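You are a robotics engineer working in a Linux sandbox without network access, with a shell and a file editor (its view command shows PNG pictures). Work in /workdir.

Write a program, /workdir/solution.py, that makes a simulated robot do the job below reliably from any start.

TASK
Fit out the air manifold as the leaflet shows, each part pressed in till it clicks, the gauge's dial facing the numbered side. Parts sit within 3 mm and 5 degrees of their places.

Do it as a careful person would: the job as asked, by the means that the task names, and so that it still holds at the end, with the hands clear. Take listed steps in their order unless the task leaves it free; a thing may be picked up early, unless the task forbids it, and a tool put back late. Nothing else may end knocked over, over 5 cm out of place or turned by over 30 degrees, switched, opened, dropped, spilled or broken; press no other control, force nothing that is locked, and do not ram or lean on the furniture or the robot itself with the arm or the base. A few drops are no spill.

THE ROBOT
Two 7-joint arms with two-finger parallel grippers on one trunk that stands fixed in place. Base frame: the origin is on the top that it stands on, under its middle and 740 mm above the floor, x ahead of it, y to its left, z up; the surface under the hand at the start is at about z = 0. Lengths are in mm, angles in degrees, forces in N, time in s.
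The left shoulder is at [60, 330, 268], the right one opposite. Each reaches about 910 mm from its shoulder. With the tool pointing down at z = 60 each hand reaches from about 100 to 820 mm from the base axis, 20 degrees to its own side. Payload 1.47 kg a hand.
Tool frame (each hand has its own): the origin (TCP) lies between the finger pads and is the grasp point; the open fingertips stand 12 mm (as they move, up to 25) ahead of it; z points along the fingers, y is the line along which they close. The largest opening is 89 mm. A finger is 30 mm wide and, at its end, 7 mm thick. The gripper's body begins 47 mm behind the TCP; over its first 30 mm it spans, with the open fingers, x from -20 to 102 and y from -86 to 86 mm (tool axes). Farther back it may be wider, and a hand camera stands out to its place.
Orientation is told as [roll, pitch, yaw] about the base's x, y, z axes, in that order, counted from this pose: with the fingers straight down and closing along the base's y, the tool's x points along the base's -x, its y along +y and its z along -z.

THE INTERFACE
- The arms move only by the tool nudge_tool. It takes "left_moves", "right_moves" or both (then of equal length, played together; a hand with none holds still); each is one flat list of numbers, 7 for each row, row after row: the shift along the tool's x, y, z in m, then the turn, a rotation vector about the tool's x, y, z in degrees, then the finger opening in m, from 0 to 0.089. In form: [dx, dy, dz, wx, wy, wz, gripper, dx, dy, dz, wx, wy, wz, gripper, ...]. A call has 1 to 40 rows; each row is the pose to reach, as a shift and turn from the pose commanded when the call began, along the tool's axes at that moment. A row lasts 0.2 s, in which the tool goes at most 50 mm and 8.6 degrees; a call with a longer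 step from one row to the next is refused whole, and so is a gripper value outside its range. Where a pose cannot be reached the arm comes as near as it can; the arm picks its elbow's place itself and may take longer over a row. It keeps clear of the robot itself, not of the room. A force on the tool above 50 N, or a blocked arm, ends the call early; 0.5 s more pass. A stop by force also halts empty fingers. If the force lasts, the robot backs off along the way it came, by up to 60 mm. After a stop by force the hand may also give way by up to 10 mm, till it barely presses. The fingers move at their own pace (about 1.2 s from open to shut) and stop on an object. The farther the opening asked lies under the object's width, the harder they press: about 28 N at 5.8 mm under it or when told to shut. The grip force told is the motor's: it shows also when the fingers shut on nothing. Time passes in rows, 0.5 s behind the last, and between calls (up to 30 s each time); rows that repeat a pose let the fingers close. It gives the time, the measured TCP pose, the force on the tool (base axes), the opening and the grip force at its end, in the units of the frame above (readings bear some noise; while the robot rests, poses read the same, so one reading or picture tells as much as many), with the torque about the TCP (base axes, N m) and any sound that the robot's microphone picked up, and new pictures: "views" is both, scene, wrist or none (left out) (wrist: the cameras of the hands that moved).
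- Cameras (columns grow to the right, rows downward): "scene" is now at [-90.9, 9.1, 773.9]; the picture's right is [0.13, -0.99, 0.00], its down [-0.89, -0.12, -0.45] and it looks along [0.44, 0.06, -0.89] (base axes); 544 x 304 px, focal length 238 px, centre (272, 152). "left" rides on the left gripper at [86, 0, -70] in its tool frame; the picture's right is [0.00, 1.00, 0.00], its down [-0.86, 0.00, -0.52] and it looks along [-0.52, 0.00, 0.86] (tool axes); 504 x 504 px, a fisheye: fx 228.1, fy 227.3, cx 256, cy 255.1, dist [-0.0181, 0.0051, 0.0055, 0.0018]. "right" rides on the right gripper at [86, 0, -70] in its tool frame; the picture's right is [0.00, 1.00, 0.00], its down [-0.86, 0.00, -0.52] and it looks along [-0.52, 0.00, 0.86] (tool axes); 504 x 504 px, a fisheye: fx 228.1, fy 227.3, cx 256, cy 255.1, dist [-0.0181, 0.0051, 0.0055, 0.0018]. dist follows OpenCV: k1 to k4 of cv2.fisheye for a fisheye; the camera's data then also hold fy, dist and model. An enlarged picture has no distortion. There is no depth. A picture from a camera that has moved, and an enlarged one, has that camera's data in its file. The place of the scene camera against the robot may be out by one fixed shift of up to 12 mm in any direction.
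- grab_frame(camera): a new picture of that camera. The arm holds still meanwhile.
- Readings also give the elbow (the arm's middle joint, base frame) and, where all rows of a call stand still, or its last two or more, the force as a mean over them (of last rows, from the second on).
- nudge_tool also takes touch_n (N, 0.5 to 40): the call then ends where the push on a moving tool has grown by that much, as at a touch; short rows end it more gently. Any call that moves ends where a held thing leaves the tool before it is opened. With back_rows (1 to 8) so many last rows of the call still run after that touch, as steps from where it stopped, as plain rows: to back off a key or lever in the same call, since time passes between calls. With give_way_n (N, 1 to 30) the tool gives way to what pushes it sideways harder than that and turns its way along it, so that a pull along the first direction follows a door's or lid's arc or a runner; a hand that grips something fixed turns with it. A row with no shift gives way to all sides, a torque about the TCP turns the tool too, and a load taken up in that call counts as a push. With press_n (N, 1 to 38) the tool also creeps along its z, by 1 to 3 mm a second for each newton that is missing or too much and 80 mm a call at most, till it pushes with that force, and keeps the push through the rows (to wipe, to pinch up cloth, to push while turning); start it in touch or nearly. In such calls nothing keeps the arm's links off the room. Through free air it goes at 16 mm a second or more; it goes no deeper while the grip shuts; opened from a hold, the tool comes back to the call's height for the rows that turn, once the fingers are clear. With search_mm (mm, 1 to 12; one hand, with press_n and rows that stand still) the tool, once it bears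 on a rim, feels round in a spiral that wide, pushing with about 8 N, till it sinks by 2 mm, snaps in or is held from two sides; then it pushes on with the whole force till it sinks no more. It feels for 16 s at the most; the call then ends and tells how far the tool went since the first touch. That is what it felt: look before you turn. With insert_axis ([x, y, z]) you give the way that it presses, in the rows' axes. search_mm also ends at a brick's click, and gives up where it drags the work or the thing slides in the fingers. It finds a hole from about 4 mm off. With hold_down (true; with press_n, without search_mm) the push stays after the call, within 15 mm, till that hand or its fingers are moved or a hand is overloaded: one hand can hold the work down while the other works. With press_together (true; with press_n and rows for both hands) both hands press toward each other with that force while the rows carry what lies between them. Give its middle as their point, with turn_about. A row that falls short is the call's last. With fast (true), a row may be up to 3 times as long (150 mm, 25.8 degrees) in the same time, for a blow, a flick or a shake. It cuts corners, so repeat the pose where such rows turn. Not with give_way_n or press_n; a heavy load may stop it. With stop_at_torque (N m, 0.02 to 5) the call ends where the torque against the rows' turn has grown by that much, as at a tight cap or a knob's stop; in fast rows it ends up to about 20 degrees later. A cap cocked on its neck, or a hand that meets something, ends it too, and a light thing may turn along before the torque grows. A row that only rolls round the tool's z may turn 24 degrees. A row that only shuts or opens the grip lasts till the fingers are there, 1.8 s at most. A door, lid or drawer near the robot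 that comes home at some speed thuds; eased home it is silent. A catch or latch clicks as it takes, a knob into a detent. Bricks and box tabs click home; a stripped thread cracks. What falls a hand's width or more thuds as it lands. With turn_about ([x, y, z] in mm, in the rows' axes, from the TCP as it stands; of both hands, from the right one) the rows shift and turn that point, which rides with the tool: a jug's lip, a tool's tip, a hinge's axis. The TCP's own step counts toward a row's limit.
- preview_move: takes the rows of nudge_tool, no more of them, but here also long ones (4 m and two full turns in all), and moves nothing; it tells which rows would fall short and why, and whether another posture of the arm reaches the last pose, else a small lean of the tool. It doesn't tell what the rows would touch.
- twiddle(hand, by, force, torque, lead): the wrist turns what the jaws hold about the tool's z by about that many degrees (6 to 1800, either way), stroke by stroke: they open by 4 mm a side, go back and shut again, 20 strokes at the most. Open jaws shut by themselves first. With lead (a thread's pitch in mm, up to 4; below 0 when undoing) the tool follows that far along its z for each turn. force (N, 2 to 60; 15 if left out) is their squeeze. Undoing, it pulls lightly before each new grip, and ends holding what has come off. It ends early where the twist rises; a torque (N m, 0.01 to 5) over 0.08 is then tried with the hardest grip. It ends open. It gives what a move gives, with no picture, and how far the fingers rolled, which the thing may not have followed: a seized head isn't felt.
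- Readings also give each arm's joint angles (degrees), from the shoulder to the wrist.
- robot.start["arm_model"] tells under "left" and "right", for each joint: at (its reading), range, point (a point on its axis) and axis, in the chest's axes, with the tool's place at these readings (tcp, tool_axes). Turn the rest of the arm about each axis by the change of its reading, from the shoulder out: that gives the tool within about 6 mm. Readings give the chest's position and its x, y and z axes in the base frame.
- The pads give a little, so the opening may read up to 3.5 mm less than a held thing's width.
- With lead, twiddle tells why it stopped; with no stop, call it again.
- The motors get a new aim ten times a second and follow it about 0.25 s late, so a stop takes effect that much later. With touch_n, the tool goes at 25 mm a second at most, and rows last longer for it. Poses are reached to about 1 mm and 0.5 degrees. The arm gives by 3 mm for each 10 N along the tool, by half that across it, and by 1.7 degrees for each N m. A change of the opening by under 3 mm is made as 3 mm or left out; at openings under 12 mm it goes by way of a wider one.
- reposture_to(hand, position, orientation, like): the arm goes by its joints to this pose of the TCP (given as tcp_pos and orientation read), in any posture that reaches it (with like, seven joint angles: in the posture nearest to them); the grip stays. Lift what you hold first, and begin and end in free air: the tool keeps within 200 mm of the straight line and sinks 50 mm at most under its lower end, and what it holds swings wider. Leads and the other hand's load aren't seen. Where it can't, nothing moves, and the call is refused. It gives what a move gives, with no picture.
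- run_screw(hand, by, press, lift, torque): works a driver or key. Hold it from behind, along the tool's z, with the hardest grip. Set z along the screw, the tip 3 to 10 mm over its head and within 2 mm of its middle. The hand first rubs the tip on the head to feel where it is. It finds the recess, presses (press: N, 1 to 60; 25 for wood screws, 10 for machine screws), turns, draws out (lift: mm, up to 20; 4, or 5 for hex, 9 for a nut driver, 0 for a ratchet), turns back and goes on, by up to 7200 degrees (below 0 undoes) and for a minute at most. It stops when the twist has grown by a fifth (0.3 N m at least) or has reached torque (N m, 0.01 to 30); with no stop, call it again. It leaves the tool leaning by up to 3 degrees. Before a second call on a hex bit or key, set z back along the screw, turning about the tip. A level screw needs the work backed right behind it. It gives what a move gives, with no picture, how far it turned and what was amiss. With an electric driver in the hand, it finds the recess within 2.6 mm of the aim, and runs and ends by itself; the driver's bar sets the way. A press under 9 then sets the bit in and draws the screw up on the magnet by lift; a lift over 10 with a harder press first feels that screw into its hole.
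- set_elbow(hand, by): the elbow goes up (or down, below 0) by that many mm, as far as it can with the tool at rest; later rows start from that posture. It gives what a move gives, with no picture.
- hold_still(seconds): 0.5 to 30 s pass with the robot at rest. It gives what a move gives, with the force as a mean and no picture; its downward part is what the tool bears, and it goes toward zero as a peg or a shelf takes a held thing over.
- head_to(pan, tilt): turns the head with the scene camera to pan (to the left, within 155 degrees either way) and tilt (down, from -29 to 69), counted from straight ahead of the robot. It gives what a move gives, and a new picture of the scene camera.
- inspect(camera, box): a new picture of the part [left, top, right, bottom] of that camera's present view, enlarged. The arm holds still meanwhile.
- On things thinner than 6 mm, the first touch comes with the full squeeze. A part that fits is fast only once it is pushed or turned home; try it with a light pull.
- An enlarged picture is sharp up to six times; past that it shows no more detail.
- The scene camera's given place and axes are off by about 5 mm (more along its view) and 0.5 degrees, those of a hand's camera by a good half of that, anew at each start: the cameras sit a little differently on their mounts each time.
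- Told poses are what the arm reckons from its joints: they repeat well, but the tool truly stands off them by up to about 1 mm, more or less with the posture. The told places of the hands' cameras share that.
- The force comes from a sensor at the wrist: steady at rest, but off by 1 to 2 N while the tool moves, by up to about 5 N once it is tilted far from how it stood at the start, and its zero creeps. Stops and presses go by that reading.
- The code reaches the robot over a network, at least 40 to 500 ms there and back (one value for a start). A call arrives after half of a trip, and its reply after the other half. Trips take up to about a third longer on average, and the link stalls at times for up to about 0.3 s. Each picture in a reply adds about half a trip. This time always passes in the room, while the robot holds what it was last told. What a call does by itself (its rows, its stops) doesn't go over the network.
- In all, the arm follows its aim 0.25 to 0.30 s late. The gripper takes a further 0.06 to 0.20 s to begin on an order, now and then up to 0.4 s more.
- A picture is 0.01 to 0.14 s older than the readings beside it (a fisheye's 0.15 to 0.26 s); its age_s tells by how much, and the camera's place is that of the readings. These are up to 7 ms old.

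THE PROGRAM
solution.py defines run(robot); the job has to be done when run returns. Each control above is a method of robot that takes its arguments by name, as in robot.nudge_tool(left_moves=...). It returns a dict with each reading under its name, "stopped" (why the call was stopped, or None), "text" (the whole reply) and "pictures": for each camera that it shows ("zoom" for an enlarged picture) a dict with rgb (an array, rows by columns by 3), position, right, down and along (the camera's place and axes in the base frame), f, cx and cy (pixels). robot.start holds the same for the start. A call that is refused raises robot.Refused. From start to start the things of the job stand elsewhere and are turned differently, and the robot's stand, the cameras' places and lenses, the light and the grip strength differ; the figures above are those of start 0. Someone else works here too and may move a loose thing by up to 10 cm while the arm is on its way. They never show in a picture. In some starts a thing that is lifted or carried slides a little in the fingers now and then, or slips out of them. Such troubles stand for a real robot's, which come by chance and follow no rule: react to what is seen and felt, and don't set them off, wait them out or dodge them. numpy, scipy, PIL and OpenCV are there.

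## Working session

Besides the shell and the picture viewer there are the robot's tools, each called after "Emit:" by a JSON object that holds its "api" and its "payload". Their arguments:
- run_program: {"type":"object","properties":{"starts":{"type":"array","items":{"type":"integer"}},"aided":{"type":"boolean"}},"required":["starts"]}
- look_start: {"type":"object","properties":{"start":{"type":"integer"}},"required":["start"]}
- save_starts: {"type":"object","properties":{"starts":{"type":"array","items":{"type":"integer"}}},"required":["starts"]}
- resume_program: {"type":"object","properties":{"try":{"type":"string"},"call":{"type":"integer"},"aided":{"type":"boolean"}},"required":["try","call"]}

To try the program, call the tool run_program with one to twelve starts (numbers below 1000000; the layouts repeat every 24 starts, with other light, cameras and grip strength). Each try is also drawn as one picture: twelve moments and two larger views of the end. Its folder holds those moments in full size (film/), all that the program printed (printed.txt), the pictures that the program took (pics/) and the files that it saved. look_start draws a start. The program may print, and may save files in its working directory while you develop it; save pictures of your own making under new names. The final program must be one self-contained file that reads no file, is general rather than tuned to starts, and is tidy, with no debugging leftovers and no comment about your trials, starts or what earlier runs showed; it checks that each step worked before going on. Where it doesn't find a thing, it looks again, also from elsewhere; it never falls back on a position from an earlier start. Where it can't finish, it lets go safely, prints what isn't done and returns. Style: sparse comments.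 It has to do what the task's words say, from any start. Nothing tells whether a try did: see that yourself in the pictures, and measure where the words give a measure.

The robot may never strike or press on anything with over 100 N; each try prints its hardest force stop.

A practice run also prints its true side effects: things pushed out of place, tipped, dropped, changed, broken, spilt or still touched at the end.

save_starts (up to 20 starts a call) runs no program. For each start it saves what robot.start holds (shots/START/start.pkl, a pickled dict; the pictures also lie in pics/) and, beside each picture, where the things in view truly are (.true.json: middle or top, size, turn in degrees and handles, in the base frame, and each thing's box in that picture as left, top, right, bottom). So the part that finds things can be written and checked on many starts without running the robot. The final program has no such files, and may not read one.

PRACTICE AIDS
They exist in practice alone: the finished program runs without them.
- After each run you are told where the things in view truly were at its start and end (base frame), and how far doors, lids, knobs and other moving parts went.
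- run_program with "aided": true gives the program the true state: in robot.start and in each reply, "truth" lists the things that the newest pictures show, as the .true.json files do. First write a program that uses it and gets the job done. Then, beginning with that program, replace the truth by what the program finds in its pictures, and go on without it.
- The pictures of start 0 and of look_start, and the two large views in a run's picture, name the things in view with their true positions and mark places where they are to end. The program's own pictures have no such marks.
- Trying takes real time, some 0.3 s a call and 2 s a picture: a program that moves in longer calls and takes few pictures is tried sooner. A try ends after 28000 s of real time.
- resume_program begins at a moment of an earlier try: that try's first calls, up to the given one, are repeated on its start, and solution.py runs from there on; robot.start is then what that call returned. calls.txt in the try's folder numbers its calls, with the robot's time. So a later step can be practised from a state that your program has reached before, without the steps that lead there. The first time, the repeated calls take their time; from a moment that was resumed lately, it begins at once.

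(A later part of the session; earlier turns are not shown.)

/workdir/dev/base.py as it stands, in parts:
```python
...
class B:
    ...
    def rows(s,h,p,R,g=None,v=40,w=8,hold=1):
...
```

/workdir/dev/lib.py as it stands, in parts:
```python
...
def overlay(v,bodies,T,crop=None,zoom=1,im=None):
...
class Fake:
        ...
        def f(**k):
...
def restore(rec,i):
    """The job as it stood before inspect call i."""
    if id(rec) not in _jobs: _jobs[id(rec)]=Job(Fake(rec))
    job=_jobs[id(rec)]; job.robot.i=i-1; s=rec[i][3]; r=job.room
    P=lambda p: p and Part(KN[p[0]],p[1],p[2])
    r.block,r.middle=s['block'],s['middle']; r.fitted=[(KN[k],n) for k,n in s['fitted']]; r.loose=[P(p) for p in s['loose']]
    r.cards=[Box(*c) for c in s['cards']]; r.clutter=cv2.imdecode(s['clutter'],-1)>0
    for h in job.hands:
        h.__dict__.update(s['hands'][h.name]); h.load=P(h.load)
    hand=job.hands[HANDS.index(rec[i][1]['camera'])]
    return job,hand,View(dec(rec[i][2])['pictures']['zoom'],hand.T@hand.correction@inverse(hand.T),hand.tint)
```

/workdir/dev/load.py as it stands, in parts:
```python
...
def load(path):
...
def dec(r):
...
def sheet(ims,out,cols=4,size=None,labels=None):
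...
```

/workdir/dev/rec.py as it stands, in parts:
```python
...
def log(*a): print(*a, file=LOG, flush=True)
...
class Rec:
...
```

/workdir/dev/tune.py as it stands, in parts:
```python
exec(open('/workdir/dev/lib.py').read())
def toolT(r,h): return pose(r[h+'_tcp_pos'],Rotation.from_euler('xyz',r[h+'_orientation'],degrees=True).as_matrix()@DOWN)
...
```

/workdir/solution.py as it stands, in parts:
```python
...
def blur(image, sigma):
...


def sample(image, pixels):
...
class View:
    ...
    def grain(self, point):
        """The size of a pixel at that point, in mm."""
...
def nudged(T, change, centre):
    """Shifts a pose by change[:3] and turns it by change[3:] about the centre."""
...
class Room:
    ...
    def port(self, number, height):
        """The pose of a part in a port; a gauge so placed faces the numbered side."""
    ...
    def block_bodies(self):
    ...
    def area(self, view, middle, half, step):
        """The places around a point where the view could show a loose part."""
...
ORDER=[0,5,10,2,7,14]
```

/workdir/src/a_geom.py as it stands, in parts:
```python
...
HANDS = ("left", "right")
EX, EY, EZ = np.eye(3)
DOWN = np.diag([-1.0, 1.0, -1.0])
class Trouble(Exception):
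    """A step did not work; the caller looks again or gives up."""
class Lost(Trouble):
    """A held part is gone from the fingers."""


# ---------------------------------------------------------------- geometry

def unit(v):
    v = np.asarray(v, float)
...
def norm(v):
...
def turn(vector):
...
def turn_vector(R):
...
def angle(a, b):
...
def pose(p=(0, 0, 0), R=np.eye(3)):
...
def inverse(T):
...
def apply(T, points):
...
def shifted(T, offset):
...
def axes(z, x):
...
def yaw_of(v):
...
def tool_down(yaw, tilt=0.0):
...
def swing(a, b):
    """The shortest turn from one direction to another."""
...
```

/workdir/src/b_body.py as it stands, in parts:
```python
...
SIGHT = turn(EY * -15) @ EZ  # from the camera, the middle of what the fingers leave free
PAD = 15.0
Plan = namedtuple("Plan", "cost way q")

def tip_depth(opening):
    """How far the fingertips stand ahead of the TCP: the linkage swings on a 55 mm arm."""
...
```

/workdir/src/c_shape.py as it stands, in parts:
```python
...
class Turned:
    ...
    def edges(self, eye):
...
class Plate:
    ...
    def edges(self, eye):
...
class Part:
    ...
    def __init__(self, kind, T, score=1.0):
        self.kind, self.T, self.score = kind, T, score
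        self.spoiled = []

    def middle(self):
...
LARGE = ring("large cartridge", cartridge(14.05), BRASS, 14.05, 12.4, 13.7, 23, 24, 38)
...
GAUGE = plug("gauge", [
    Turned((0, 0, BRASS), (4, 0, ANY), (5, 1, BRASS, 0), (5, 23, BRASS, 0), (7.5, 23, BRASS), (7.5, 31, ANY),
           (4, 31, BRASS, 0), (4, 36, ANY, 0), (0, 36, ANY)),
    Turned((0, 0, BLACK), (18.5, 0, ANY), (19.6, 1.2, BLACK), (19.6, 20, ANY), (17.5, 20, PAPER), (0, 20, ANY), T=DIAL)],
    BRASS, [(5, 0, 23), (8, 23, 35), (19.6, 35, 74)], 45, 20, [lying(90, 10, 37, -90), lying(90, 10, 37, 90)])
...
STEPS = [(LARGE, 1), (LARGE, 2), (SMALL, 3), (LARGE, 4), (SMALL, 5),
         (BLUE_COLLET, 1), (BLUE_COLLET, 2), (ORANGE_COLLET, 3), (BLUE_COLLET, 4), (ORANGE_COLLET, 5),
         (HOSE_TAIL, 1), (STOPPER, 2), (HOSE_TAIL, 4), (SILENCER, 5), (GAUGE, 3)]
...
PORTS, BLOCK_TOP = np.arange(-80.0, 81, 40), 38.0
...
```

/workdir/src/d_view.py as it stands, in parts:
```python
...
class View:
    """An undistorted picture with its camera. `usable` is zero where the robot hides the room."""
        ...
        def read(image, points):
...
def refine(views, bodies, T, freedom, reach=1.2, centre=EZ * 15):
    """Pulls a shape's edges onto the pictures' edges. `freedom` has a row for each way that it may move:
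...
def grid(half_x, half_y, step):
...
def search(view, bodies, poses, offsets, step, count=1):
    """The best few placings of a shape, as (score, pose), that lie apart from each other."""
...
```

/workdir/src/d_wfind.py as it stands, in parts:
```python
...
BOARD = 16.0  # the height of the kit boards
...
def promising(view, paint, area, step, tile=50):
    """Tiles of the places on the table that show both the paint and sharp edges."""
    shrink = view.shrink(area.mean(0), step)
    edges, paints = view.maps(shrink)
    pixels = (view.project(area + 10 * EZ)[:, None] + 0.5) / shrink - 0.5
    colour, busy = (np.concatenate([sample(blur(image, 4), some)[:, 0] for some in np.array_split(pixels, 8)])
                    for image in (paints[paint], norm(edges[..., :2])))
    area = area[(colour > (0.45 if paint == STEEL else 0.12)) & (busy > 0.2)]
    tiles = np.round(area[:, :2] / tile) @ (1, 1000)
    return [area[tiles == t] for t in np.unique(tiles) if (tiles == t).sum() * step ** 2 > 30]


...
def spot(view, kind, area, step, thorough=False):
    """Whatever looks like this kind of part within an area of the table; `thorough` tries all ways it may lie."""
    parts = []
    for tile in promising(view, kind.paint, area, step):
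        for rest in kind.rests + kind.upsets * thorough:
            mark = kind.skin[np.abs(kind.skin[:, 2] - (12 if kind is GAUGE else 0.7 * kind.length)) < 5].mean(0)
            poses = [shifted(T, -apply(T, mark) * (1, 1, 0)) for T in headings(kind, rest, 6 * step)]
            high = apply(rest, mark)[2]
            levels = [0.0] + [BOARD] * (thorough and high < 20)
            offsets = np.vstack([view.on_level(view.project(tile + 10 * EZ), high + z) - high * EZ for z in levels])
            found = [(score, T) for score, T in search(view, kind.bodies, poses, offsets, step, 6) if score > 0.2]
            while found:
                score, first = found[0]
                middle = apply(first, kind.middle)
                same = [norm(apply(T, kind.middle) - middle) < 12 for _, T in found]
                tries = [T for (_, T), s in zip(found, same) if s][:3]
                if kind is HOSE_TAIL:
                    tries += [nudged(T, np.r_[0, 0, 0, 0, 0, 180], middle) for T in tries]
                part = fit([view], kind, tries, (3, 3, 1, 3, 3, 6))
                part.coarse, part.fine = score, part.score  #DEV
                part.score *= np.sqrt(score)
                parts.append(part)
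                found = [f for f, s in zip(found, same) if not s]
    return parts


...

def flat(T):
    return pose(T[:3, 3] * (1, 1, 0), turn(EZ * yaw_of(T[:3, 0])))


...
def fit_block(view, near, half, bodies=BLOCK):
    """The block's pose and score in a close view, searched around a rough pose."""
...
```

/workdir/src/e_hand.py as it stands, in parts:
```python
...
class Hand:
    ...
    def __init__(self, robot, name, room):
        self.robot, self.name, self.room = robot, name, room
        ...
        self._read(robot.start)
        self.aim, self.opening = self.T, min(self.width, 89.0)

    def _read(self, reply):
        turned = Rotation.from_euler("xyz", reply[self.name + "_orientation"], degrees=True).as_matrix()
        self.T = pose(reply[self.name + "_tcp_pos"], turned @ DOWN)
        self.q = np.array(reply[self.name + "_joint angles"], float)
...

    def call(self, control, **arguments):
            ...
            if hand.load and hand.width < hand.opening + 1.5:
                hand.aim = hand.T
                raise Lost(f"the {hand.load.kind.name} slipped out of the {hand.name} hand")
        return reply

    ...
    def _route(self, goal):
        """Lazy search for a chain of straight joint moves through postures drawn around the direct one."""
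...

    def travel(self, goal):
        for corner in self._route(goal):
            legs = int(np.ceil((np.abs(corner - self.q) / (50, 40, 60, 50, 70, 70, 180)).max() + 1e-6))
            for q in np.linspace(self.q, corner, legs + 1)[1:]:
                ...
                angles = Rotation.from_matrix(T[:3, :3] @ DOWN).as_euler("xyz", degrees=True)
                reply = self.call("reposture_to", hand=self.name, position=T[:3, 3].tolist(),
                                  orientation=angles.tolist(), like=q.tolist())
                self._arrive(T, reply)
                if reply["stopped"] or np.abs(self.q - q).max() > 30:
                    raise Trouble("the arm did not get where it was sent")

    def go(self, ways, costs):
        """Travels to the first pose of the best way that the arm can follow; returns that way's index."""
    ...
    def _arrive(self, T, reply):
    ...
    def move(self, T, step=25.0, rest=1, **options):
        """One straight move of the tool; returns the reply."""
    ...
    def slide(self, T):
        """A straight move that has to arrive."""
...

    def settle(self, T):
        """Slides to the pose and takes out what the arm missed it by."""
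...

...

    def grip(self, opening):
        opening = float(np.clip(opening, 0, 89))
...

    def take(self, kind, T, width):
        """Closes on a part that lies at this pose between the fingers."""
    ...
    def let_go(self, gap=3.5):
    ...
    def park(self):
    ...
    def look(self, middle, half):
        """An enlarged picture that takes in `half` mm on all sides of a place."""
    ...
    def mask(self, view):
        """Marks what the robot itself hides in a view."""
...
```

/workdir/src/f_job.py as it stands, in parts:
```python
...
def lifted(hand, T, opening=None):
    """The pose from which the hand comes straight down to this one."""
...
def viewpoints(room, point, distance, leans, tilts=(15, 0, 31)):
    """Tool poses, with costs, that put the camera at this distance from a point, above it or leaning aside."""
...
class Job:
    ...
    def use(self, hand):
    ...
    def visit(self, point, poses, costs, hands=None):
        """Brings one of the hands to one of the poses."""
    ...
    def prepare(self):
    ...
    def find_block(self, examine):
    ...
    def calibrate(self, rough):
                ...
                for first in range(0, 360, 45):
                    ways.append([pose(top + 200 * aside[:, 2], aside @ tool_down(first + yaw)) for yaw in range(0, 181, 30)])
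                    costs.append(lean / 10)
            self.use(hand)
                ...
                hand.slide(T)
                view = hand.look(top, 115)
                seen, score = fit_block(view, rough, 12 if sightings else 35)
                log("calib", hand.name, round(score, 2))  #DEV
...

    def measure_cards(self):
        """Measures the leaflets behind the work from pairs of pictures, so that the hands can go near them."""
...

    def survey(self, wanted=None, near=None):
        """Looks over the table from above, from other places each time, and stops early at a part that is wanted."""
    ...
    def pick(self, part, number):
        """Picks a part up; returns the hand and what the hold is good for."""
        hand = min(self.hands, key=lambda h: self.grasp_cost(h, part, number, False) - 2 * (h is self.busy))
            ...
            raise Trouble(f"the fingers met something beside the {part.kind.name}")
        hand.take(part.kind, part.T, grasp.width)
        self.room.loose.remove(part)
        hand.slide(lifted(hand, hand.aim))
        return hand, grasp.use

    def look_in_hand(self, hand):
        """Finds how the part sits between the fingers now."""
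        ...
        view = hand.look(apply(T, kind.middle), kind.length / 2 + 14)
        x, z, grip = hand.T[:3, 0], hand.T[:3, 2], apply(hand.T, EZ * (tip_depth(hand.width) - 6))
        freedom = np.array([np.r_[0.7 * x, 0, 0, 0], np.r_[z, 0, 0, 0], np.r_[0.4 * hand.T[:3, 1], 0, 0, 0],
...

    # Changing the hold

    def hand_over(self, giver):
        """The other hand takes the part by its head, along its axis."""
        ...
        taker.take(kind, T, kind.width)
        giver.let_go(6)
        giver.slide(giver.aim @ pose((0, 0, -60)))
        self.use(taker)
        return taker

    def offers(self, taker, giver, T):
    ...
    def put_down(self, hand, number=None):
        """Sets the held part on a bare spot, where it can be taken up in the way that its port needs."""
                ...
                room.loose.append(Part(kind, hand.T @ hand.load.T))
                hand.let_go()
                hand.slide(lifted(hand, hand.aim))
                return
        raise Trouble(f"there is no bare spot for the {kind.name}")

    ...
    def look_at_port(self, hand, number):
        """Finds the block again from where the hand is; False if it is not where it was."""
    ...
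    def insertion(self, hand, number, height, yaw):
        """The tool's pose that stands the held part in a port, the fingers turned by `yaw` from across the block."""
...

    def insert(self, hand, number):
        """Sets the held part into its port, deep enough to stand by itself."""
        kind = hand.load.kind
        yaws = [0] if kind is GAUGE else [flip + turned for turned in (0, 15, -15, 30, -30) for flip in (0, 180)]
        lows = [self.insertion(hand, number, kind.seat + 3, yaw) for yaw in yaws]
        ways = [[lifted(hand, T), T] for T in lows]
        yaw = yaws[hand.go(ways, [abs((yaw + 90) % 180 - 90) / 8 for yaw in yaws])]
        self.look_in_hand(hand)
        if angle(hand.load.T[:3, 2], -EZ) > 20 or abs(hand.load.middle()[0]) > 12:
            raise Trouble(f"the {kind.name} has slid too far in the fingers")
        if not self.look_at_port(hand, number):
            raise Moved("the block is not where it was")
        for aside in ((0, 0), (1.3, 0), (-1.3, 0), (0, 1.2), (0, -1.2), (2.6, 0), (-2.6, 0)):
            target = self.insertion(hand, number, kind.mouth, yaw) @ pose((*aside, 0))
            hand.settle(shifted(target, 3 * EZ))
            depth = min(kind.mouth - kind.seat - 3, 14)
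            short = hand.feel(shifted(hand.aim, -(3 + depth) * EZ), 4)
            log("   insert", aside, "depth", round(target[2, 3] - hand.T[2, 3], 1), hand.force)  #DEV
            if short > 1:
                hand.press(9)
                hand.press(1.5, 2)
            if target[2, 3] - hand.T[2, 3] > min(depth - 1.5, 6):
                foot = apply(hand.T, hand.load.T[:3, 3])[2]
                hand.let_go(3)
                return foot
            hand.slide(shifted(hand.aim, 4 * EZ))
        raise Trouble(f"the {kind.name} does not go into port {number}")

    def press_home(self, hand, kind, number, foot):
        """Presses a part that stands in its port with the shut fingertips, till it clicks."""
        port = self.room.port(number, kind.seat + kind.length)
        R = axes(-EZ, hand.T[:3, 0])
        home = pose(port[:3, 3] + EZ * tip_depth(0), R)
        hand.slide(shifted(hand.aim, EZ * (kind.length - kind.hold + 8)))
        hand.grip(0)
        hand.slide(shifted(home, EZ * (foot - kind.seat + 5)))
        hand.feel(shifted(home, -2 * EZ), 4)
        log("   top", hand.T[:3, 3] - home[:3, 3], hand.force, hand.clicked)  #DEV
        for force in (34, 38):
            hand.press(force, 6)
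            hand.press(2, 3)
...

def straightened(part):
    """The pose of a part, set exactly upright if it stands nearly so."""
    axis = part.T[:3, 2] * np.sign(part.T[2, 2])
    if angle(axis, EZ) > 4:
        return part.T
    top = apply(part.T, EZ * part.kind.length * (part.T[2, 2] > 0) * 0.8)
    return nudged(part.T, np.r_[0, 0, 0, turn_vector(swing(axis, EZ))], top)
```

View /tmp/a.png

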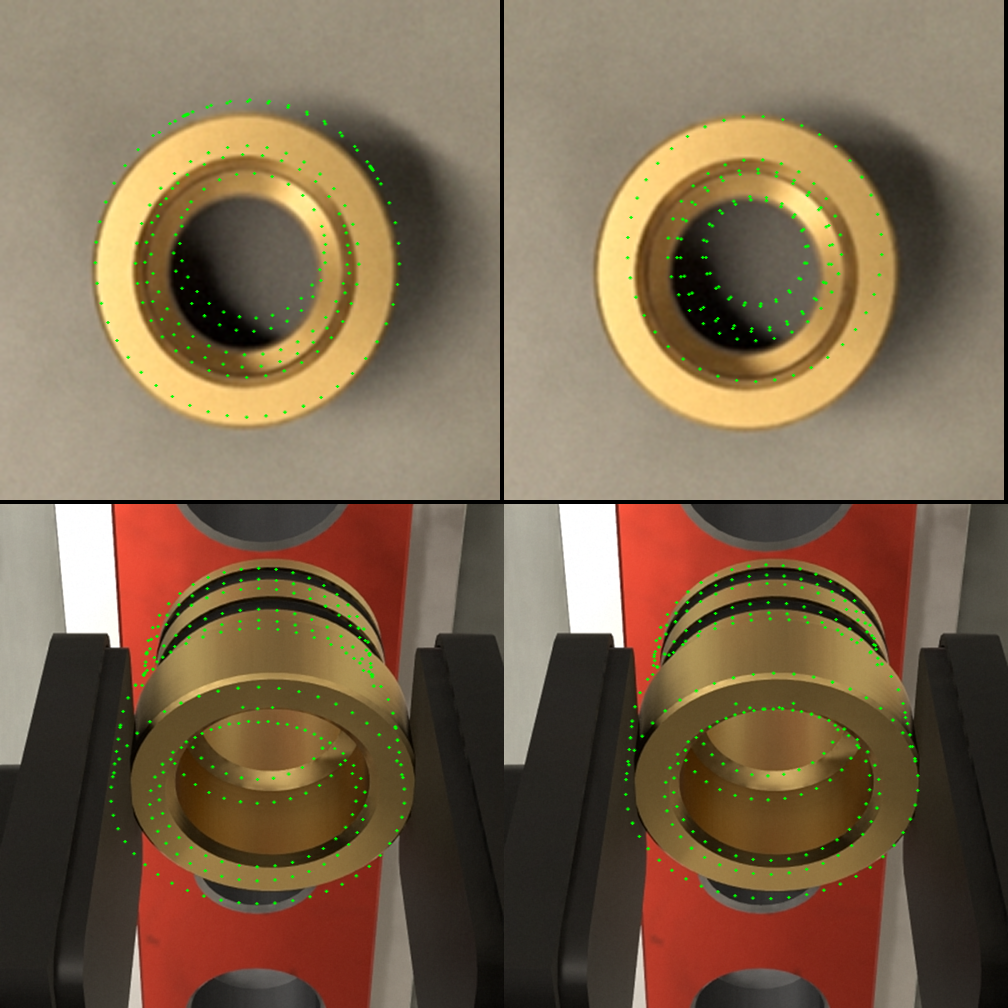

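```bash
cd /workdir && cat > /tmp/t.py <<'E'
exec(open('/workdir/dev/lib.py').read())
def toolT(r,h): return pose(r[h+'_tcp_pos'],Rotation.from_euler('xyz',r[h+'_orientation'],degrees=True).as_matrix()@DOWN)
def view(run,i,corr=True):
    rec=load('runs/'+run); cal=pickle.load(open('/tmp/'+run+'.pkl','rb'))[0]
    h=rec[i][1]['camera']; j=i
    while isinstance(rec[j][2],str) or h+'_tcp_pos' not in rec[j][2]: j-=1
    T=toolT(rec[j][2],h); c,t=cal[HANDS.index(h)]
    if not corr: c=np.eye(4)
    return View(dec(rec[i][2])['pictures']['zoom'],T@c@inverse(T),t),T,h
ims=[]
def best(v,k,P):
    ray=unit(apply(P,k.middle)-v.eye)
    offs=np.vstack([grid(4,4,0.6)+z*ray for z in np.arange(-9,9.1,1)])
    tries=[T for _,T in search(v,k.bodies,[P],offs,0.6,6)]
    return max((refine([v],k.bodies,T,np.diag([4,4,4,2,2,2]),0.6,centre=k.middle) for T in tries),key=lambda f:f[1])
for corr in (True,False):
    v,T,h=view('017_start8',66,corr)
    if not corr: print(inverse(T)@v.T)
    P=T@pose((0,0,tip_depth(28)+14.2),DOWN)
    P2,s=best(v,LARGE,P); print('hand',s,(inverse(T)@P2)[:3,3],turn_vector(P[:3,:3].T@P2[:3,:3]),(inverse(T)@P)[:3,3])
    if corr: ims.append(overlay(v,LARGE.bodies,P2))
    for run,i,p in (('017_start8',55,(414,27,0)),('017_start8',58,(414,27,0)),('017_start0',55,(540,312,0))):
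        v,T,h=view(run,i,corr); P2,s=best(v,LARGE,pose(p)); print(run,i,h,s,P2[:3,3],norm(v.eye-P2[:3,3]))
        if corr: ims.append(overlay(v,LARGE.bodies,P2,125,2))
sheet(ims,'/tmp/a.png',2)
rec=load('runs/016_start8'); print([(t['name'],t.get('middle'),t.get('size')) for t in rec[0][2]['truth'] if 'large' in t['name'] or 'block' in t['name']])
E
time python3 /tmp/t.py
```

```text
hand 0.7185232371541784 [ 0.29  1.31 40.21] [-0.33 -0.12 -0.  ] [ 0.   -0.   38.77]
017_start8 55 right 0.7190208211104303 [414.26  26.85  -3.13] 235.5425863561854
017_start8 58 right 0.7487482010511137 [414.24  27.04  -0.5 ] 185.12789128517485
017_start0 55 left 0.6670571711027784 [539.01 312.29  -2.66] 231.67518481033383
[[  0.    -0.86  -0.52  85.78]
 [  1.     0.     0.     0.14]
 [ -0.    -0.52   0.86 -70.45]
 [  0.     0.     0.     1.  ]]
hand 0.7228816422530833 [ 3.39  2.61 38.51] [ 0.21 -0.24  0.  ] [ 0.   -0.   38.77]
017_start8 55 right 0.7181130529369975 [414.86  30.08  -0.84] 235.4858343388297
017_start8 58 right 0.7490893558231814 [411.82  29.43   1.03] 185.12787081111773
017_start0 55 left 0.6771555465512492 [540.58 312.23   3.42] 232.18314024653475
[('red manifold block', None, [209.0, 72.0, 38.0]), ('large brass cartridge', None, [28.0, 28.0, 23.0]), ('large brass cartridge', None, [28.0, 28.0, 23.0]), ('large brass cartridge', None, [28.0, 28.0, 23.0])]
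real	0m1.636s
user	0m1.754s
sys	0m0.052s
```

View /tmp/a.png

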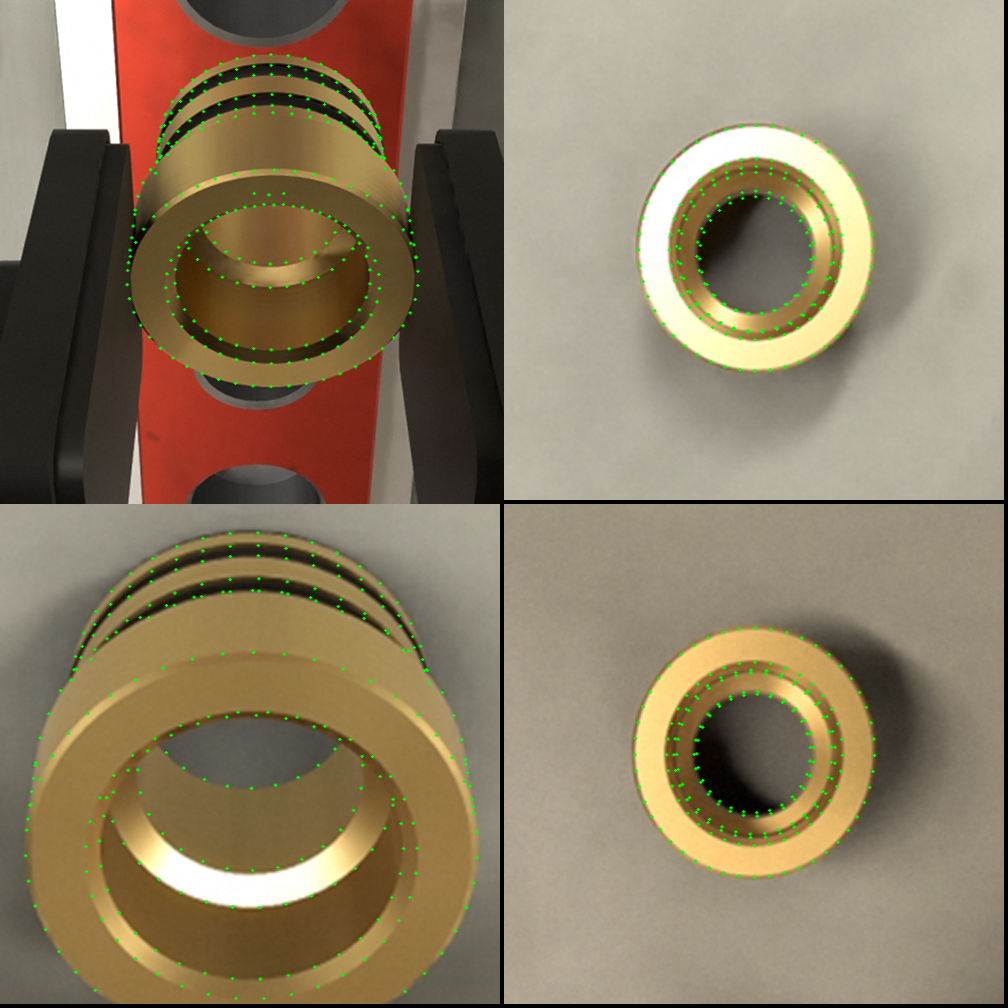

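```bash
cd /workdir && cat > /tmp/t.py <<'E'
exec(open('/workdir/dev/lib.py').read())
rec=load('runs/017_start8')
for i in range(68,83):
    n,k,r,_=rec[i]; rows=np.array(k['right_moves']).reshape(-1,7)
    extra=[l for l in r['text'].split('\n') if not l.startswith(('left','right','time','chest','head '))]
    print(i,len(rows),rows[-1]*[1000,1000,1000,1,1,1,1000],{a:b for a,b in k.items() if 'moves' not in a and a!='insert_axis'},'\n    ',np.array(r['right_tcp_pos']),np.array(r['right_orientation']),np.array(r['right_force']),r['right_grip_width'],extra if i in(72,73,79,80,81,82) else '')
E
python3 /tmp/t.py
```

```text
68 3 [-0.82 -0.46 40.09 -0.58  1.7   0.07 21.1 ] {} 
     [317.6 156.2  80.2] [  0.5   1.8 -91. ] [ 0.1  0.1 -1. ] 27.9 
69 2 [ 0.88 -0.21 -0.56  0.    0.    0.   21.1 ] {} 
     [317.5 157.7  81.3] [  0.5   1.8 -91. ] [-0.1 -0.1 -0.7] 27.9 
70 2 [-0.65 -0.09  0.49  0.    0.    0.   21.1 ] {} 
     [317.5 157.7  81.3] [  0.5   1.8 -91. ] [-0.3 -0.1 -0.6] 27.9 
71 2 [-0.65 -0.09  0.49  0.    0.    0.   21.1 ] {} 
     [317.4 156.4  80.3] [  0.5   1.8 -91. ] [-0.2 -0.1 -0.6] 27.9 
72 5 [-0.44 -0.14 13.99  0.    0.    0.   21.1 ] {'touch_n': 4} 
     [317.  156.6  75.6] [  0.5   1.8 -91. ] [-0.1  0.  -0.9] 27.9 ["stopped in row 3 (right hand): the force on the tool changed by as much as was asked; the commanded pose now lies on the row's line, as far along as the tool got"]
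73 4 [ 0.   0.   0.   0.   0.   0.  21.1] {'press_n': 9, 'give_way_n': 1} 
     [316.8 156.   72.4] [  0.7   2.1 -91. ] [1.6 3.3 0. ] 27.9 []
74 2 [ 0.   0.   0.   0.   0.   0.  21.1] {'press_n': 1.5, 'give_way_n': 1} 
     [316.7 156.3  69.8] [  0.6   1.9 -91. ] [ 1.1  1.8 -1.2] 27.9 
75 3 [ 0.   0.   0.   0.   0.   0.  34.9] {} 
     [316.5 156.   70.1] [  0.6   1.9 -91. ] [ 0.   0.1 -0.5] 35.1 
76 2 [  0.56   0.18 -16.79   0.     0.     0.    34.9 ] {} 
     [316.4 155.4  87.4] [  0.6   1.9 -91. ] [-0.1  0.3  0. ] 35.1 
77 4 [0. 0. 0. 0. 0. 0. 0.] {} 
     [316.4 155.4  87.2] [  0.6   1.9 -91. ] [-0.1  0.2  0. ] 0.0 
78 2 [ 1.53  1.76  4.6   0.6  -1.9  -0.01  0.  ] {} 
     [319.1 157.   83. ] [  0.   -0.4 -91. ] [-0.3  0.4  0. ] 0.0 
79 5 [-0.    0.   13.02  0.    0.    0.    0.  ] {'touch_n': 4} 
     [318.7 158.   72.7] [  0.   -0.4 -91. ] [-0.1  0.1  1. ] 0.0 ["stopped in row 5 (right hand): the force on the tool changed by as much as was asked; the commanded pose now lies on the row's line, as far along as the tool got"]
80 6 [0. 0. 0. 0. 0. 0. 0.] {'press_n': 34, 'give_way_n': 1} 
     [318.6 158.2  71.5] [  0.4   0.1 -90.9] [-0.8 -2.  30.2] 0.0 ['heard: snap']
81 3 [0. 0. 0. 0. 0. 0. 0.] {'press_n': 2, 'give_way_n': 1} 
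     [316.7 154.2  71.6] [ -0.4  -0.9 -90.8] [0.4 1.  5.4] 0.0 []
82 2 [ -0.16  -0.07 -10.     0.     0.     0.     0.  ] {} 
     [315.2 152.   77.7] [ -0.5  -1.2 -90.8] [ 0.   0.5 -0.3] 0.0 []
```

```bash
cd /workdir && cat > /tmp/ed.py <<'E'
import re
def sub(f,a,b,n=1):
    s=open('/workdir/src/'+f).read()
    assert s.count(a)>=1,(f,a[:60])
    assert n!=1 or s.count(a)==1,(f,'many',a[:60])
    open('/workdir/src/'+f,'w').write(s.replace(a,b))
def between(f,a,b,new):
    s=open('/workdir/src/'+f).read(); i=s.index(a); j=s.index(b,i+1) if b else len(s)
    open('/workdir/src/'+f,'w').write(s[:i]+new+s[j:])
E
cp /tmp/ed.py dev/ed.py; cat > /tmp/t.py <<'E'
exec(open('/workdir/dev/ed.py').read())
sub('a_geom.py','''    """A held part is gone from the fingers."""
''','''    """A held part is gone from the fingers."""


class Moved(Trouble):
    """The block is no longer where it was measured."""
''')
sub('d_wfind.py','[BOARD] * (thorough and high < 20)','[BOARD] * bool(thorough and high < 20)')
sub('d_wfind.py','''    colour, busy = (np.concatenate([sample(blur(image, 4), some)[:, 0] for some in np.array_split(pixels, 8)])
                    for image in (paints[paint], norm(edges[..., :2])))
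''','''    spread = max(4, 6 / (shrink * view.grain(area.mean(0))))
    colour, busy = (np.concatenate([sample(image, some)[:, 0] for some in np.array_split(pixels, 8) if len(some)])
                    for image in (blur(paints[paint], spread), blur(norm(edges[..., :2]), spread)))
''')
sub('d_wfind.py','''def flat(T):''','''def straightened(part):
    """The pose of a part, set exactly upright if it stands nearly so."""
    axis = part.T[:3, 2] * np.sign(part.T[2, 2])
    if angle(axis, EZ) > 4:
        return part.T
    top = apply(part.T, EZ * part.kind.length * (part.T[2, 2] > 0) * 0.8)
    return nudged(part.T, np.r_[0, 0, 0, turn_vector(swing(axis, EZ))], top)


def flat(T):''')
sub('c_shape.py','''        self.spoiled = []
''','''        self.spoiled, self.use = [], "move"
''')
# hand
sub('e_hand.py','''        self.aim, self.opening = self.T, min(self.width, 89.0)
''','''        self.aim, self.opening = self.T, min(self.width, 89.0)
        self.refuge = self.T  # the free pose from which the present straight moves began
''')
sub('e_hand.py','''                hand.aim = hand.T
                raise Lost(f"the {hand.load.kind.name} slipped out of the {hand.name} hand")
''','''                part, hand.load, self.aim = hand.load, None, self.T
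                raise Lost(f"the {part.kind.name} slipped out of the {hand.name} hand", apply(hand.T, part.middle()))
''')
sub('a_geom.py','''    """A held part is gone from the fingers."""
''','''    """A held part is gone from the fingers."""

    def __init__(self, text, place):
        super().__init__(text)
        self.place = place
''')
sub('e_hand.py','''                self._arrive(T, reply)
                if reply["stopped"] or''','''                self._arrive(T, reply)
                self.refuge = self.aim
                if reply["stopped"] or''')
sub('e_hand.py','''    def travel(self, goal):
        for corner in self._route(goal):
''','''    def travel(self, goal):
        for corner in self._route(goal):
''')
sub('e_hand.py','''                reply = self.call("reposture_to", hand''','''                self.refuge = None
                reply = self.call("reposture_to", hand''')
between('e_hand.py','    def settle(self, T):','    def grip(self','''    def withdraw(self, T=None):
        """Slides straight to a free pose, by default the one that the hand came from."""
        T = self.refuge if T is None else T
        if T is not None and norm(T[:3, 3] - self.T[:3, 3]) > 3:
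            self.refuge = T
            self.slide(T)

    def feel(self, T, force, step=4.0):
        """Moves slowly towards the pose till it touches something; returns how far it stopped short."""
        way = unit(T[:3, 3] - self.T[:3, 3])
        self.move(T, step=step, touch_n=force)
        return float((T[:3, 3] - self.T[:3, 3]) @ way)

    def press(self, force, rise=0.0, **options):
        """Pushes straight down and eases off again; returns the height that the tool sank to."""
        self.call("nudge_tool", **{self.name + "_moves": [0, 0, 0, 0, 0, 0, self.opening / 1000] * 6},
                  press_n=force, insert_axis=(-self.T[2, :3]).tolist(), **options)
        self.aim = lowest = self.T
        log("   press", force, self.T[:3, 3], self.force, self.clicked)  #DEV
        self.move(shifted(lowest, EZ * (rise + YIELD * max(self.force[2], 0))))
        self.aim = self.T
        return lowest[2, 3]

''')
sub('b_body.py','PAD = 15.0\n','PAD = 15.0  # half the width of a finger\nYIELD = 0.3  # mm that the arm gives for each newton along the tool\n')
# job
sub('f_job.py','''                    ways.append([pose(top + 200 * aside[:, 2], aside @ tool_down(first + yaw)) for yaw in range(0, 181, 30)])
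''','''                    sweep = [(200, yaw) for yaw in range(0, 181, 30)] + [(170, 180), (140, 180)]
                    sweep += [(110, yaw) for yaw in range(180, -1, -30)]
                    ways.append([pose(top + far * aside[:, 2], aside @ tool_down(first + yaw)) for far, yaw in sweep])
''')
sub('f_job.py','''                view = hand.look(top, 115)
''','''                view = hand.mask(hand.look(top, 115))
''')
sub('f_job.py','''        hand.take(part.kind, part.T, grasp.width)
        self.room.loose.remove(part)
        hand.slide(lifted(hand, hand.aim))
        return hand, grasp.use
''','''        hand.take(part.kind, part.T, grasp.width)
        hand.load.use = grasp.use
        self.room.loose.remove(part)
        hand.withdraw(lifted(hand, hand.aim))
''')
sub('f_job.py','"""Picks a part up; returns the hand and what the hold is good for."""','"""Picks a part up with the hand and hold that best suit its port."""')
between('f_job.py','        x, z, grip = hand.T','    # Changing the hold','''        (x, y, z), grip = hand.T[:3, :3].T, apply(hand.T, EZ * (tip_depth(hand.width) - 6))
        freedom = np.kron(np.eye(2), [x, y, z]) * np.array([1.5, 1, 1.5, 1, 4, 1])[:, None]
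        poses = [nudged(T, np.r_[0, 0, 0, tilt * y], grip) for tilt in range(-30, 31, 5)]
        offsets = np.vstack([grid(12, 12, 1.2) @ np.array([x, z, y]) + aside * y for aside in (-1, 0, 1)])
        fits = [refine([view], kind.bodies, P, freedom, centre=apply(inverse(T), grip))
                for P in [T] + [P for _, P in search(view, kind.bodies, poses, offsets, 1.2, 5)]]
        seen, score = max(fits, key=lambda f: f[1] - 0.003 * norm(apply(f[0], kind.middle) - apply(T, kind.middle))
                          - 0.003 * angle(f[0][:3, 2], T[:3, 2]))
        log("in hand", kind.name, apply(inverse(hand.T) @ seen, kind.middle) - part.middle(), turn_vector(hand.T[:3, :3].T @ seen[:3, :3] @ T[:3, :3].T), round(score, 2), round(fits[0][1], 2))  #DEV
        if score > 0.3:
            part.T = inverse(hand.T) @ seen

''')
sub('f_job.py','''        giver.let_go(6)
        giver.slide(giver.aim @ pose((0, 0, -60)))
        self.use(taker)
        return taker
''','''        taker.load.use, taker.refuge = "head", None
        giver.let_go(6)
        giver.withdraw(giver.aim @ pose((0, 0, -60)))
''')
sub('f_job.py','''                hand.let_go()
                hand.slide(lifted(hand, hand.aim))
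''','''                hand.let_go()
                hand.withdraw(lifted(hand, hand.aim))
''')
between('f_job.py','    def insert(self, hand, number):',None,'''    def insert(self, hand, number):
        """Sets the held part into its port, deep enough to stand by itself."""
        kind = hand.load.kind
        self.use(hand)
        yaws = [0] if kind is GAUGE else [flip + turned for turned in (0, 15, -15, 30, -30) for flip in (0, 180)]
        lows = [self.insertion(hand, number, kind.seat + 3, yaw) for yaw in yaws]
        ways = [[lifted(hand, T), T] for T in lows]
        yaw = yaws[hand.go(ways, [abs((yaw + 90) % 180 - 90) / 8 for yaw in yaws])]
        if not self.look_at_port(hand, number):
            raise Moved("the block is not where it was")
        self.look_in_hand(hand)
        if angle(hand.load.T[:3, 2], -EZ) > 20 or abs(hand.load.middle()[0]) > 12:
            raise Trouble(f"the {kind.name} has slid too far in the fingers")
        depth = kind.mouth - kind.seat - 4
        for aside in ((0, 0), (1.3, 0), (-1.3, 0), (0, 1.2), (0, -1.2), (2.6, 0), (-2.6, 0)):
            target = self.insertion(hand, number, kind.mouth, yaw) @ pose((*aside, 0))
            hand.slide(shifted(target, 9 * EZ))
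            short = hand.feel(shifted(target, -depth * EZ), 6, 2.5)
            sunk = depth - short
            log("   insert", aside, "depth", round(sunk, 1), "of", depth, hand.T[:2, 3] - target[:2, 3], hand.force)  #DEV
            if short > 1:
                sunk = target[2, 3] - hand.press(10, give_way_n=2.5)
            if sunk > min(depth - 1.5, 12):
                if kind is GAUGE:
                    hand.press(32)
                hand.let_go(3)
                hand.withdraw(shifted(hand.T, EZ * (kind.length - kind.hold + 8)))
                return
            hand.slide(shifted(hand.aim, 5 * EZ))
        raise Trouble(f"the {kind.name} does not go into port {number}")

    def press_home(self, hand, kind, number):
        """Presses a part that stands in its port with the shut fingertips, till it clicks."""
        top = self.room.port(number, kind.seat + kind.length)[:3, 3]
        home = pose(top + EZ * tip_depth(0), axes(-EZ, hand.T[:3, 0]))
        hand.grip(0)
        hand.slide(shifted(home, EZ * max(hand.T[2, 3] - home[2, 3] - 3, 8)))
        proud = hand.feel(shifted(home, -4 * EZ), 4) - 4
        log("   top", hand.T[:3, 3] - home[:3, 3], hand.force, hand.clicked)  #DEV
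        for force in (34, 38, 38):
            if not hand.clicked:
                proud = hand.press(force, 3) - home[2, 3]
        log("HOME", kind.name, number, hand.clicked, round(proud, 1), hand.T[:2, 3] - home[:2, 3])  #DEV
        self.room.fitted.append((kind, number))
        hand.withdraw(lifted(hand, hand.aim))
        return hand.clicked and abs(proud) < 2.5

    def candidate(self, kind):
        for _ in range(4):
            parts = [part for part in self.room.loose if part.kind is kind and part.score > 0.22]
            if parts:
                return max(parts, key=lambda part: part.score)
            self.survey(kind)
        raise Trouble(f"no {kind.name} is to be found")

    def advance(self, kind, number):
        """Takes the part one stage nearer to its port; True once it is in."""
        hand = next((hand for hand in self.hands if hand.load), None)
        if hand is None:
            self.pick(self.candidate(kind), number)
        elif hand.load.use == "move":
            self.put_down(hand, number)
        elif hand.load.use == "stem":
            self.hand_over(hand)
        else:
            hand.clicked = False
            self.insert(hand, number)
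            self.press_home(hand, kind, number)
            return True

    def back_off(self):
        for hand in self.hands:
            if not hand.load and hand.refuge is not None and norm(hand.refuge[:3, 3] - hand.T[:3, 3]) > 3:
                hand.let_go(3)
            hand.withdraw()

    def fit(self, kind, number):
        trouble = None
        for _ in range(25):
            try:
                if trouble:
                    self.recover(trouble, kind)
                    trouble = None
                if self.advance(kind, number):
                    return
            except Trouble as raised:
                trouble = raised
                log("TROUBLE", trouble)  #DEV
        raise trouble or Trouble(f"no hold on the {kind.name} would do")

    def recover(self, trouble, kind):
        self.back_off()
        if isinstance(trouble, Moved):
            self.find_block(self.measure_block)
        elif isinstance(trouble, Lost):
            self.survey(kind, trouble.place)
        else:
            for hand in self.hands:
                if hand.load:
                    hand.load.use = "move"
''')
sub('f_job.py','''    def measure_cards(self):''','''    def measure_block(self, rough):
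        top = apply(rough, BLOCK_TOP * EZ)
        self.room.block = rough
        hand = self.visit(top, *viewpoints(self.room, top, 300, (0, 15), (15,)))
        view = hand.mask(hand.look(top, 125))
        seen, score = max((fit_block(view, rough @ pose(R=turn(EZ * flip)), 30, self.room.block_bodies())
                           for flip in (0, 180)), key=lambda f: f[1])
        log("block again", seen[:3, 3], yaw_of(seen[:3, 0]), round(score, 2))  #DEV
        if score < 0.45:
            raise Trouble("that is not the block")
        self.room.block = flat(seen)

    def measure_cards(self):''')
E
python3 /tmp/t.py && cat > dev/main1.py <<'E'


def run(robot):
    rec=Rec(robot); job=rec.job=Job(rec); t=time.time()
    try:
        job.prepare(); log('prepared',round(time.time()-t),rec.last['time'],rec.n)
        for kind,n in [STEPS[i] for i in ORDER]:
            log('==',kind.name,n,round(time.time()-t),rec.last['time'],rec.n); job.fit(kind,n)
        for h in job.hands: h.park()
    except Exception: log(traceback.format_exc())
    log('end',round(time.time()-t),rec.last['time'],rec.n)
E
sed -i 's/for _ in range(25):/for _ in range(8):/' src/f_job.py
(cat src/*.py dev/rec.py dev/main1.py; echo "ORDER=[0,5,10,2,7,14]") > solution.py; python3 -c "import ast;ast.parse(open('solution.py').read())"; python3 -m pyflakes solution.py 2>&1 | head
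```

```text
python3.13: No module named pyflakes
```

Emit:
{"api": "run_program", "payload": {"starts": [0,8]}}

```text
start 0: the program ran to its end; ended at 435 s after 175 calls; force stops 0; side effects: none; picture: runs/018_start0/film.png
truly, at the start (base frame, mm): red manifold block middle [325.0, 78.0, 19.0], turned -90.0 degrees; large brass cartridge middle [62.0, 116.0, 12.0], turned 179.0 degrees; blue release collet middle [103.0, -56.0, 9.0], turned -129.0 degrees; large brass cartridge middle [435.0, 51.0, 12.0], turned 80.0 degrees; blue release collet middle [249.0, -248.0, 9.0], turned 31.0 degrees; small brass cartridge middle [186.0, 288.0, 12.0], turned 177.0 degrees; orange release collet middle [120.0, 207.0, 9.0], turned -18.0 degrees; large brass cartridge middle [538.0, 312.0, 12.0], turned -25.0 degrees; blue release collet middle [393.0, -37.0, 9.0], turned 138.0 degrees; small brass cartridge middle [430.0, 101.0, 12.0], turned -32.0 degrees; orange release collet middle [167.0, 86.0, 9.0], turned 77.0 degrees; push-in hose tail middle [259.0, -49.0, 9.0], turned -134.0 degrees; push-in hose tail middle [443.0, -18.0, 9.0], turned -12.0 degrees; yellow blanking stopper middle [409.0, -147.0, 10.0], turned -91.0 degrees; sintered bronze silencer middle [230.0, 360.0, 8.0], turned -82.0 degrees; black pressure gauge middle [382.0, -221.0, 10.0], turned -51.0 degrees
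truly, at the end (base frame, mm): red manifold block middle [325.0, 77.0, 19.0], turned -90.0 degrees; large brass cartridge middle [62.0, 116.0, 12.0], turned 179.0 degrees; large brass cartridge middle [435.0, 51.0, 12.0], turned 80.0 degrees; blue release collet middle [249.0, -248.0, 9.0], turned 31.0 degrees; small brass cartridge middle [186.0, 288.0, 12.0], turned 177.0 degrees; orange release collet middle [120.0, 207.0, 9.0], turned -18.0 degrees; large brass cartridge middle [325.0, 155.0, 36.0], turned -9.0 degrees; blue release collet middle [393.0, -37.0, 9.0], turned 138.0 degrees; small brass cartridge middle [430.0, 101.0, 12.0], turned -32.0 degrees; orange release collet middle [167.0, 86.0, 9.0], turned 77.0 degrees; push-in hose tail middle [259.0, -49.0, 9.0], turned -134.0 degrees; push-in hose tail middle [443.0, -18.0, 9.0], turned -12.0 degrees; yellow blanking stopper middle [409.0, -147.0, 10.0], turned -91.0 degrees; sintered bronze silencer middle [230.0, 360.0, 8.0], turned -82.0 degrees; black pressure gauge middle [382.0, -221.0, 10.0], turned -51.0 degrees; black kit board middle [225.0, 75.0, 8.0], turned -90.0 degrees

start 8: the program ran to its end; ended at 415 s after 197 calls; force stops 0; side effects: none; picture: runs/018_start8/film.png
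truly, at the start (base frame, mm): red manifold block middle [316.0, 81.0, 19.0], turned -91.0 degrees; large brass cartridge middle [162.0, 8.0, 12.0], turned -18.0 degrees; blue release collet middle [124.0, -69.0, 9.0], turned 161.0 degrees; large brass cartridge middle [86.0, 162.0, 12.0], turned -127.0 degrees; blue release collet middle [152.0, 184.0, 9.0], turned 108.0 degrees; small brass cartridge middle [436.0, 286.0, 12.0], turned 16.0 degrees; orange release collet middle [117.0, 73.0, 9.0], turned 107.0 degrees; large brass cartridge middle [414.0, 27.0, 12.0], turned -153.0 degrees; blue release collet middle [425.0, -48.0, 9.0], turned 115.0 degrees; small brass cartridge middle [155.0, 124.0, 12.0], turned -168.0 degrees; orange release collet middle [435.0, -151.0, 9.0], turned -79.0 degrees; push-in hose tail middle [143.0, -240.0, 9.0], turned 156.0 degrees; push-in hose tail middle [266.0, -218.0, 9.0], turned 79.0 degrees; yellow blanking stopper middle [411.0, 141.0, 10.0], turned -121.0 degrees; sintered bronze silencer middle [148.0, 252.0, 8.0], turned 18.0 degrees; black pressure gauge middle [166.0, -102.0, 10.0], turned 161.0 degrees
truly, at the end (base frame, mm): red manifold block middle [316.0, 81.0, 19.0], turned -91.0 degrees; large brass cartridge middle [138.0, 16.0, 12.0], turned 100.0 degrees; blue release collet middle [124.0, -69.0, 9.0], turned 161.0 degrees; large brass cartridge middle [86.0, 162.0, 12.0], turned -127.0 degrees; blue release collet middle [152.0, 184.0, 9.0], turned 108.0 degrees; small brass cartridge middle [436.0, 286.0, 12.0], turned 16.0 degrees; orange release collet middle [117.0, 73.0, 9.0], turned 107.0 degrees; large brass cartridge middle [317.0, 158.0, 36.0], turned -21.0 degrees; blue release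 collet middle [425.0, -48.0, 9.0], turned 115.0 degrees; small brass cartridge middle [155.0, 124.0, 12.0], turned -168.0 degrees; orange release collet middle [435.0, -151.0, 9.0], turned -79.0 degrees; push-in hose tail middle [143.0, -240.0, 9.0], turned 156.0 degrees; push-in hose tail middle [266.0, -218.0, 9.0], turned 79.0 degrees; yellow blanking stopper middle [411.0, 141.0, 10.0], turned -121.0 degrees; sintered bronze silencer middle [148.0, 252.0, 8.0], turned 18.0 degrees; black pressure gauge middle [166.0, -102.0, 10.0], turned 161.0 degrees
```

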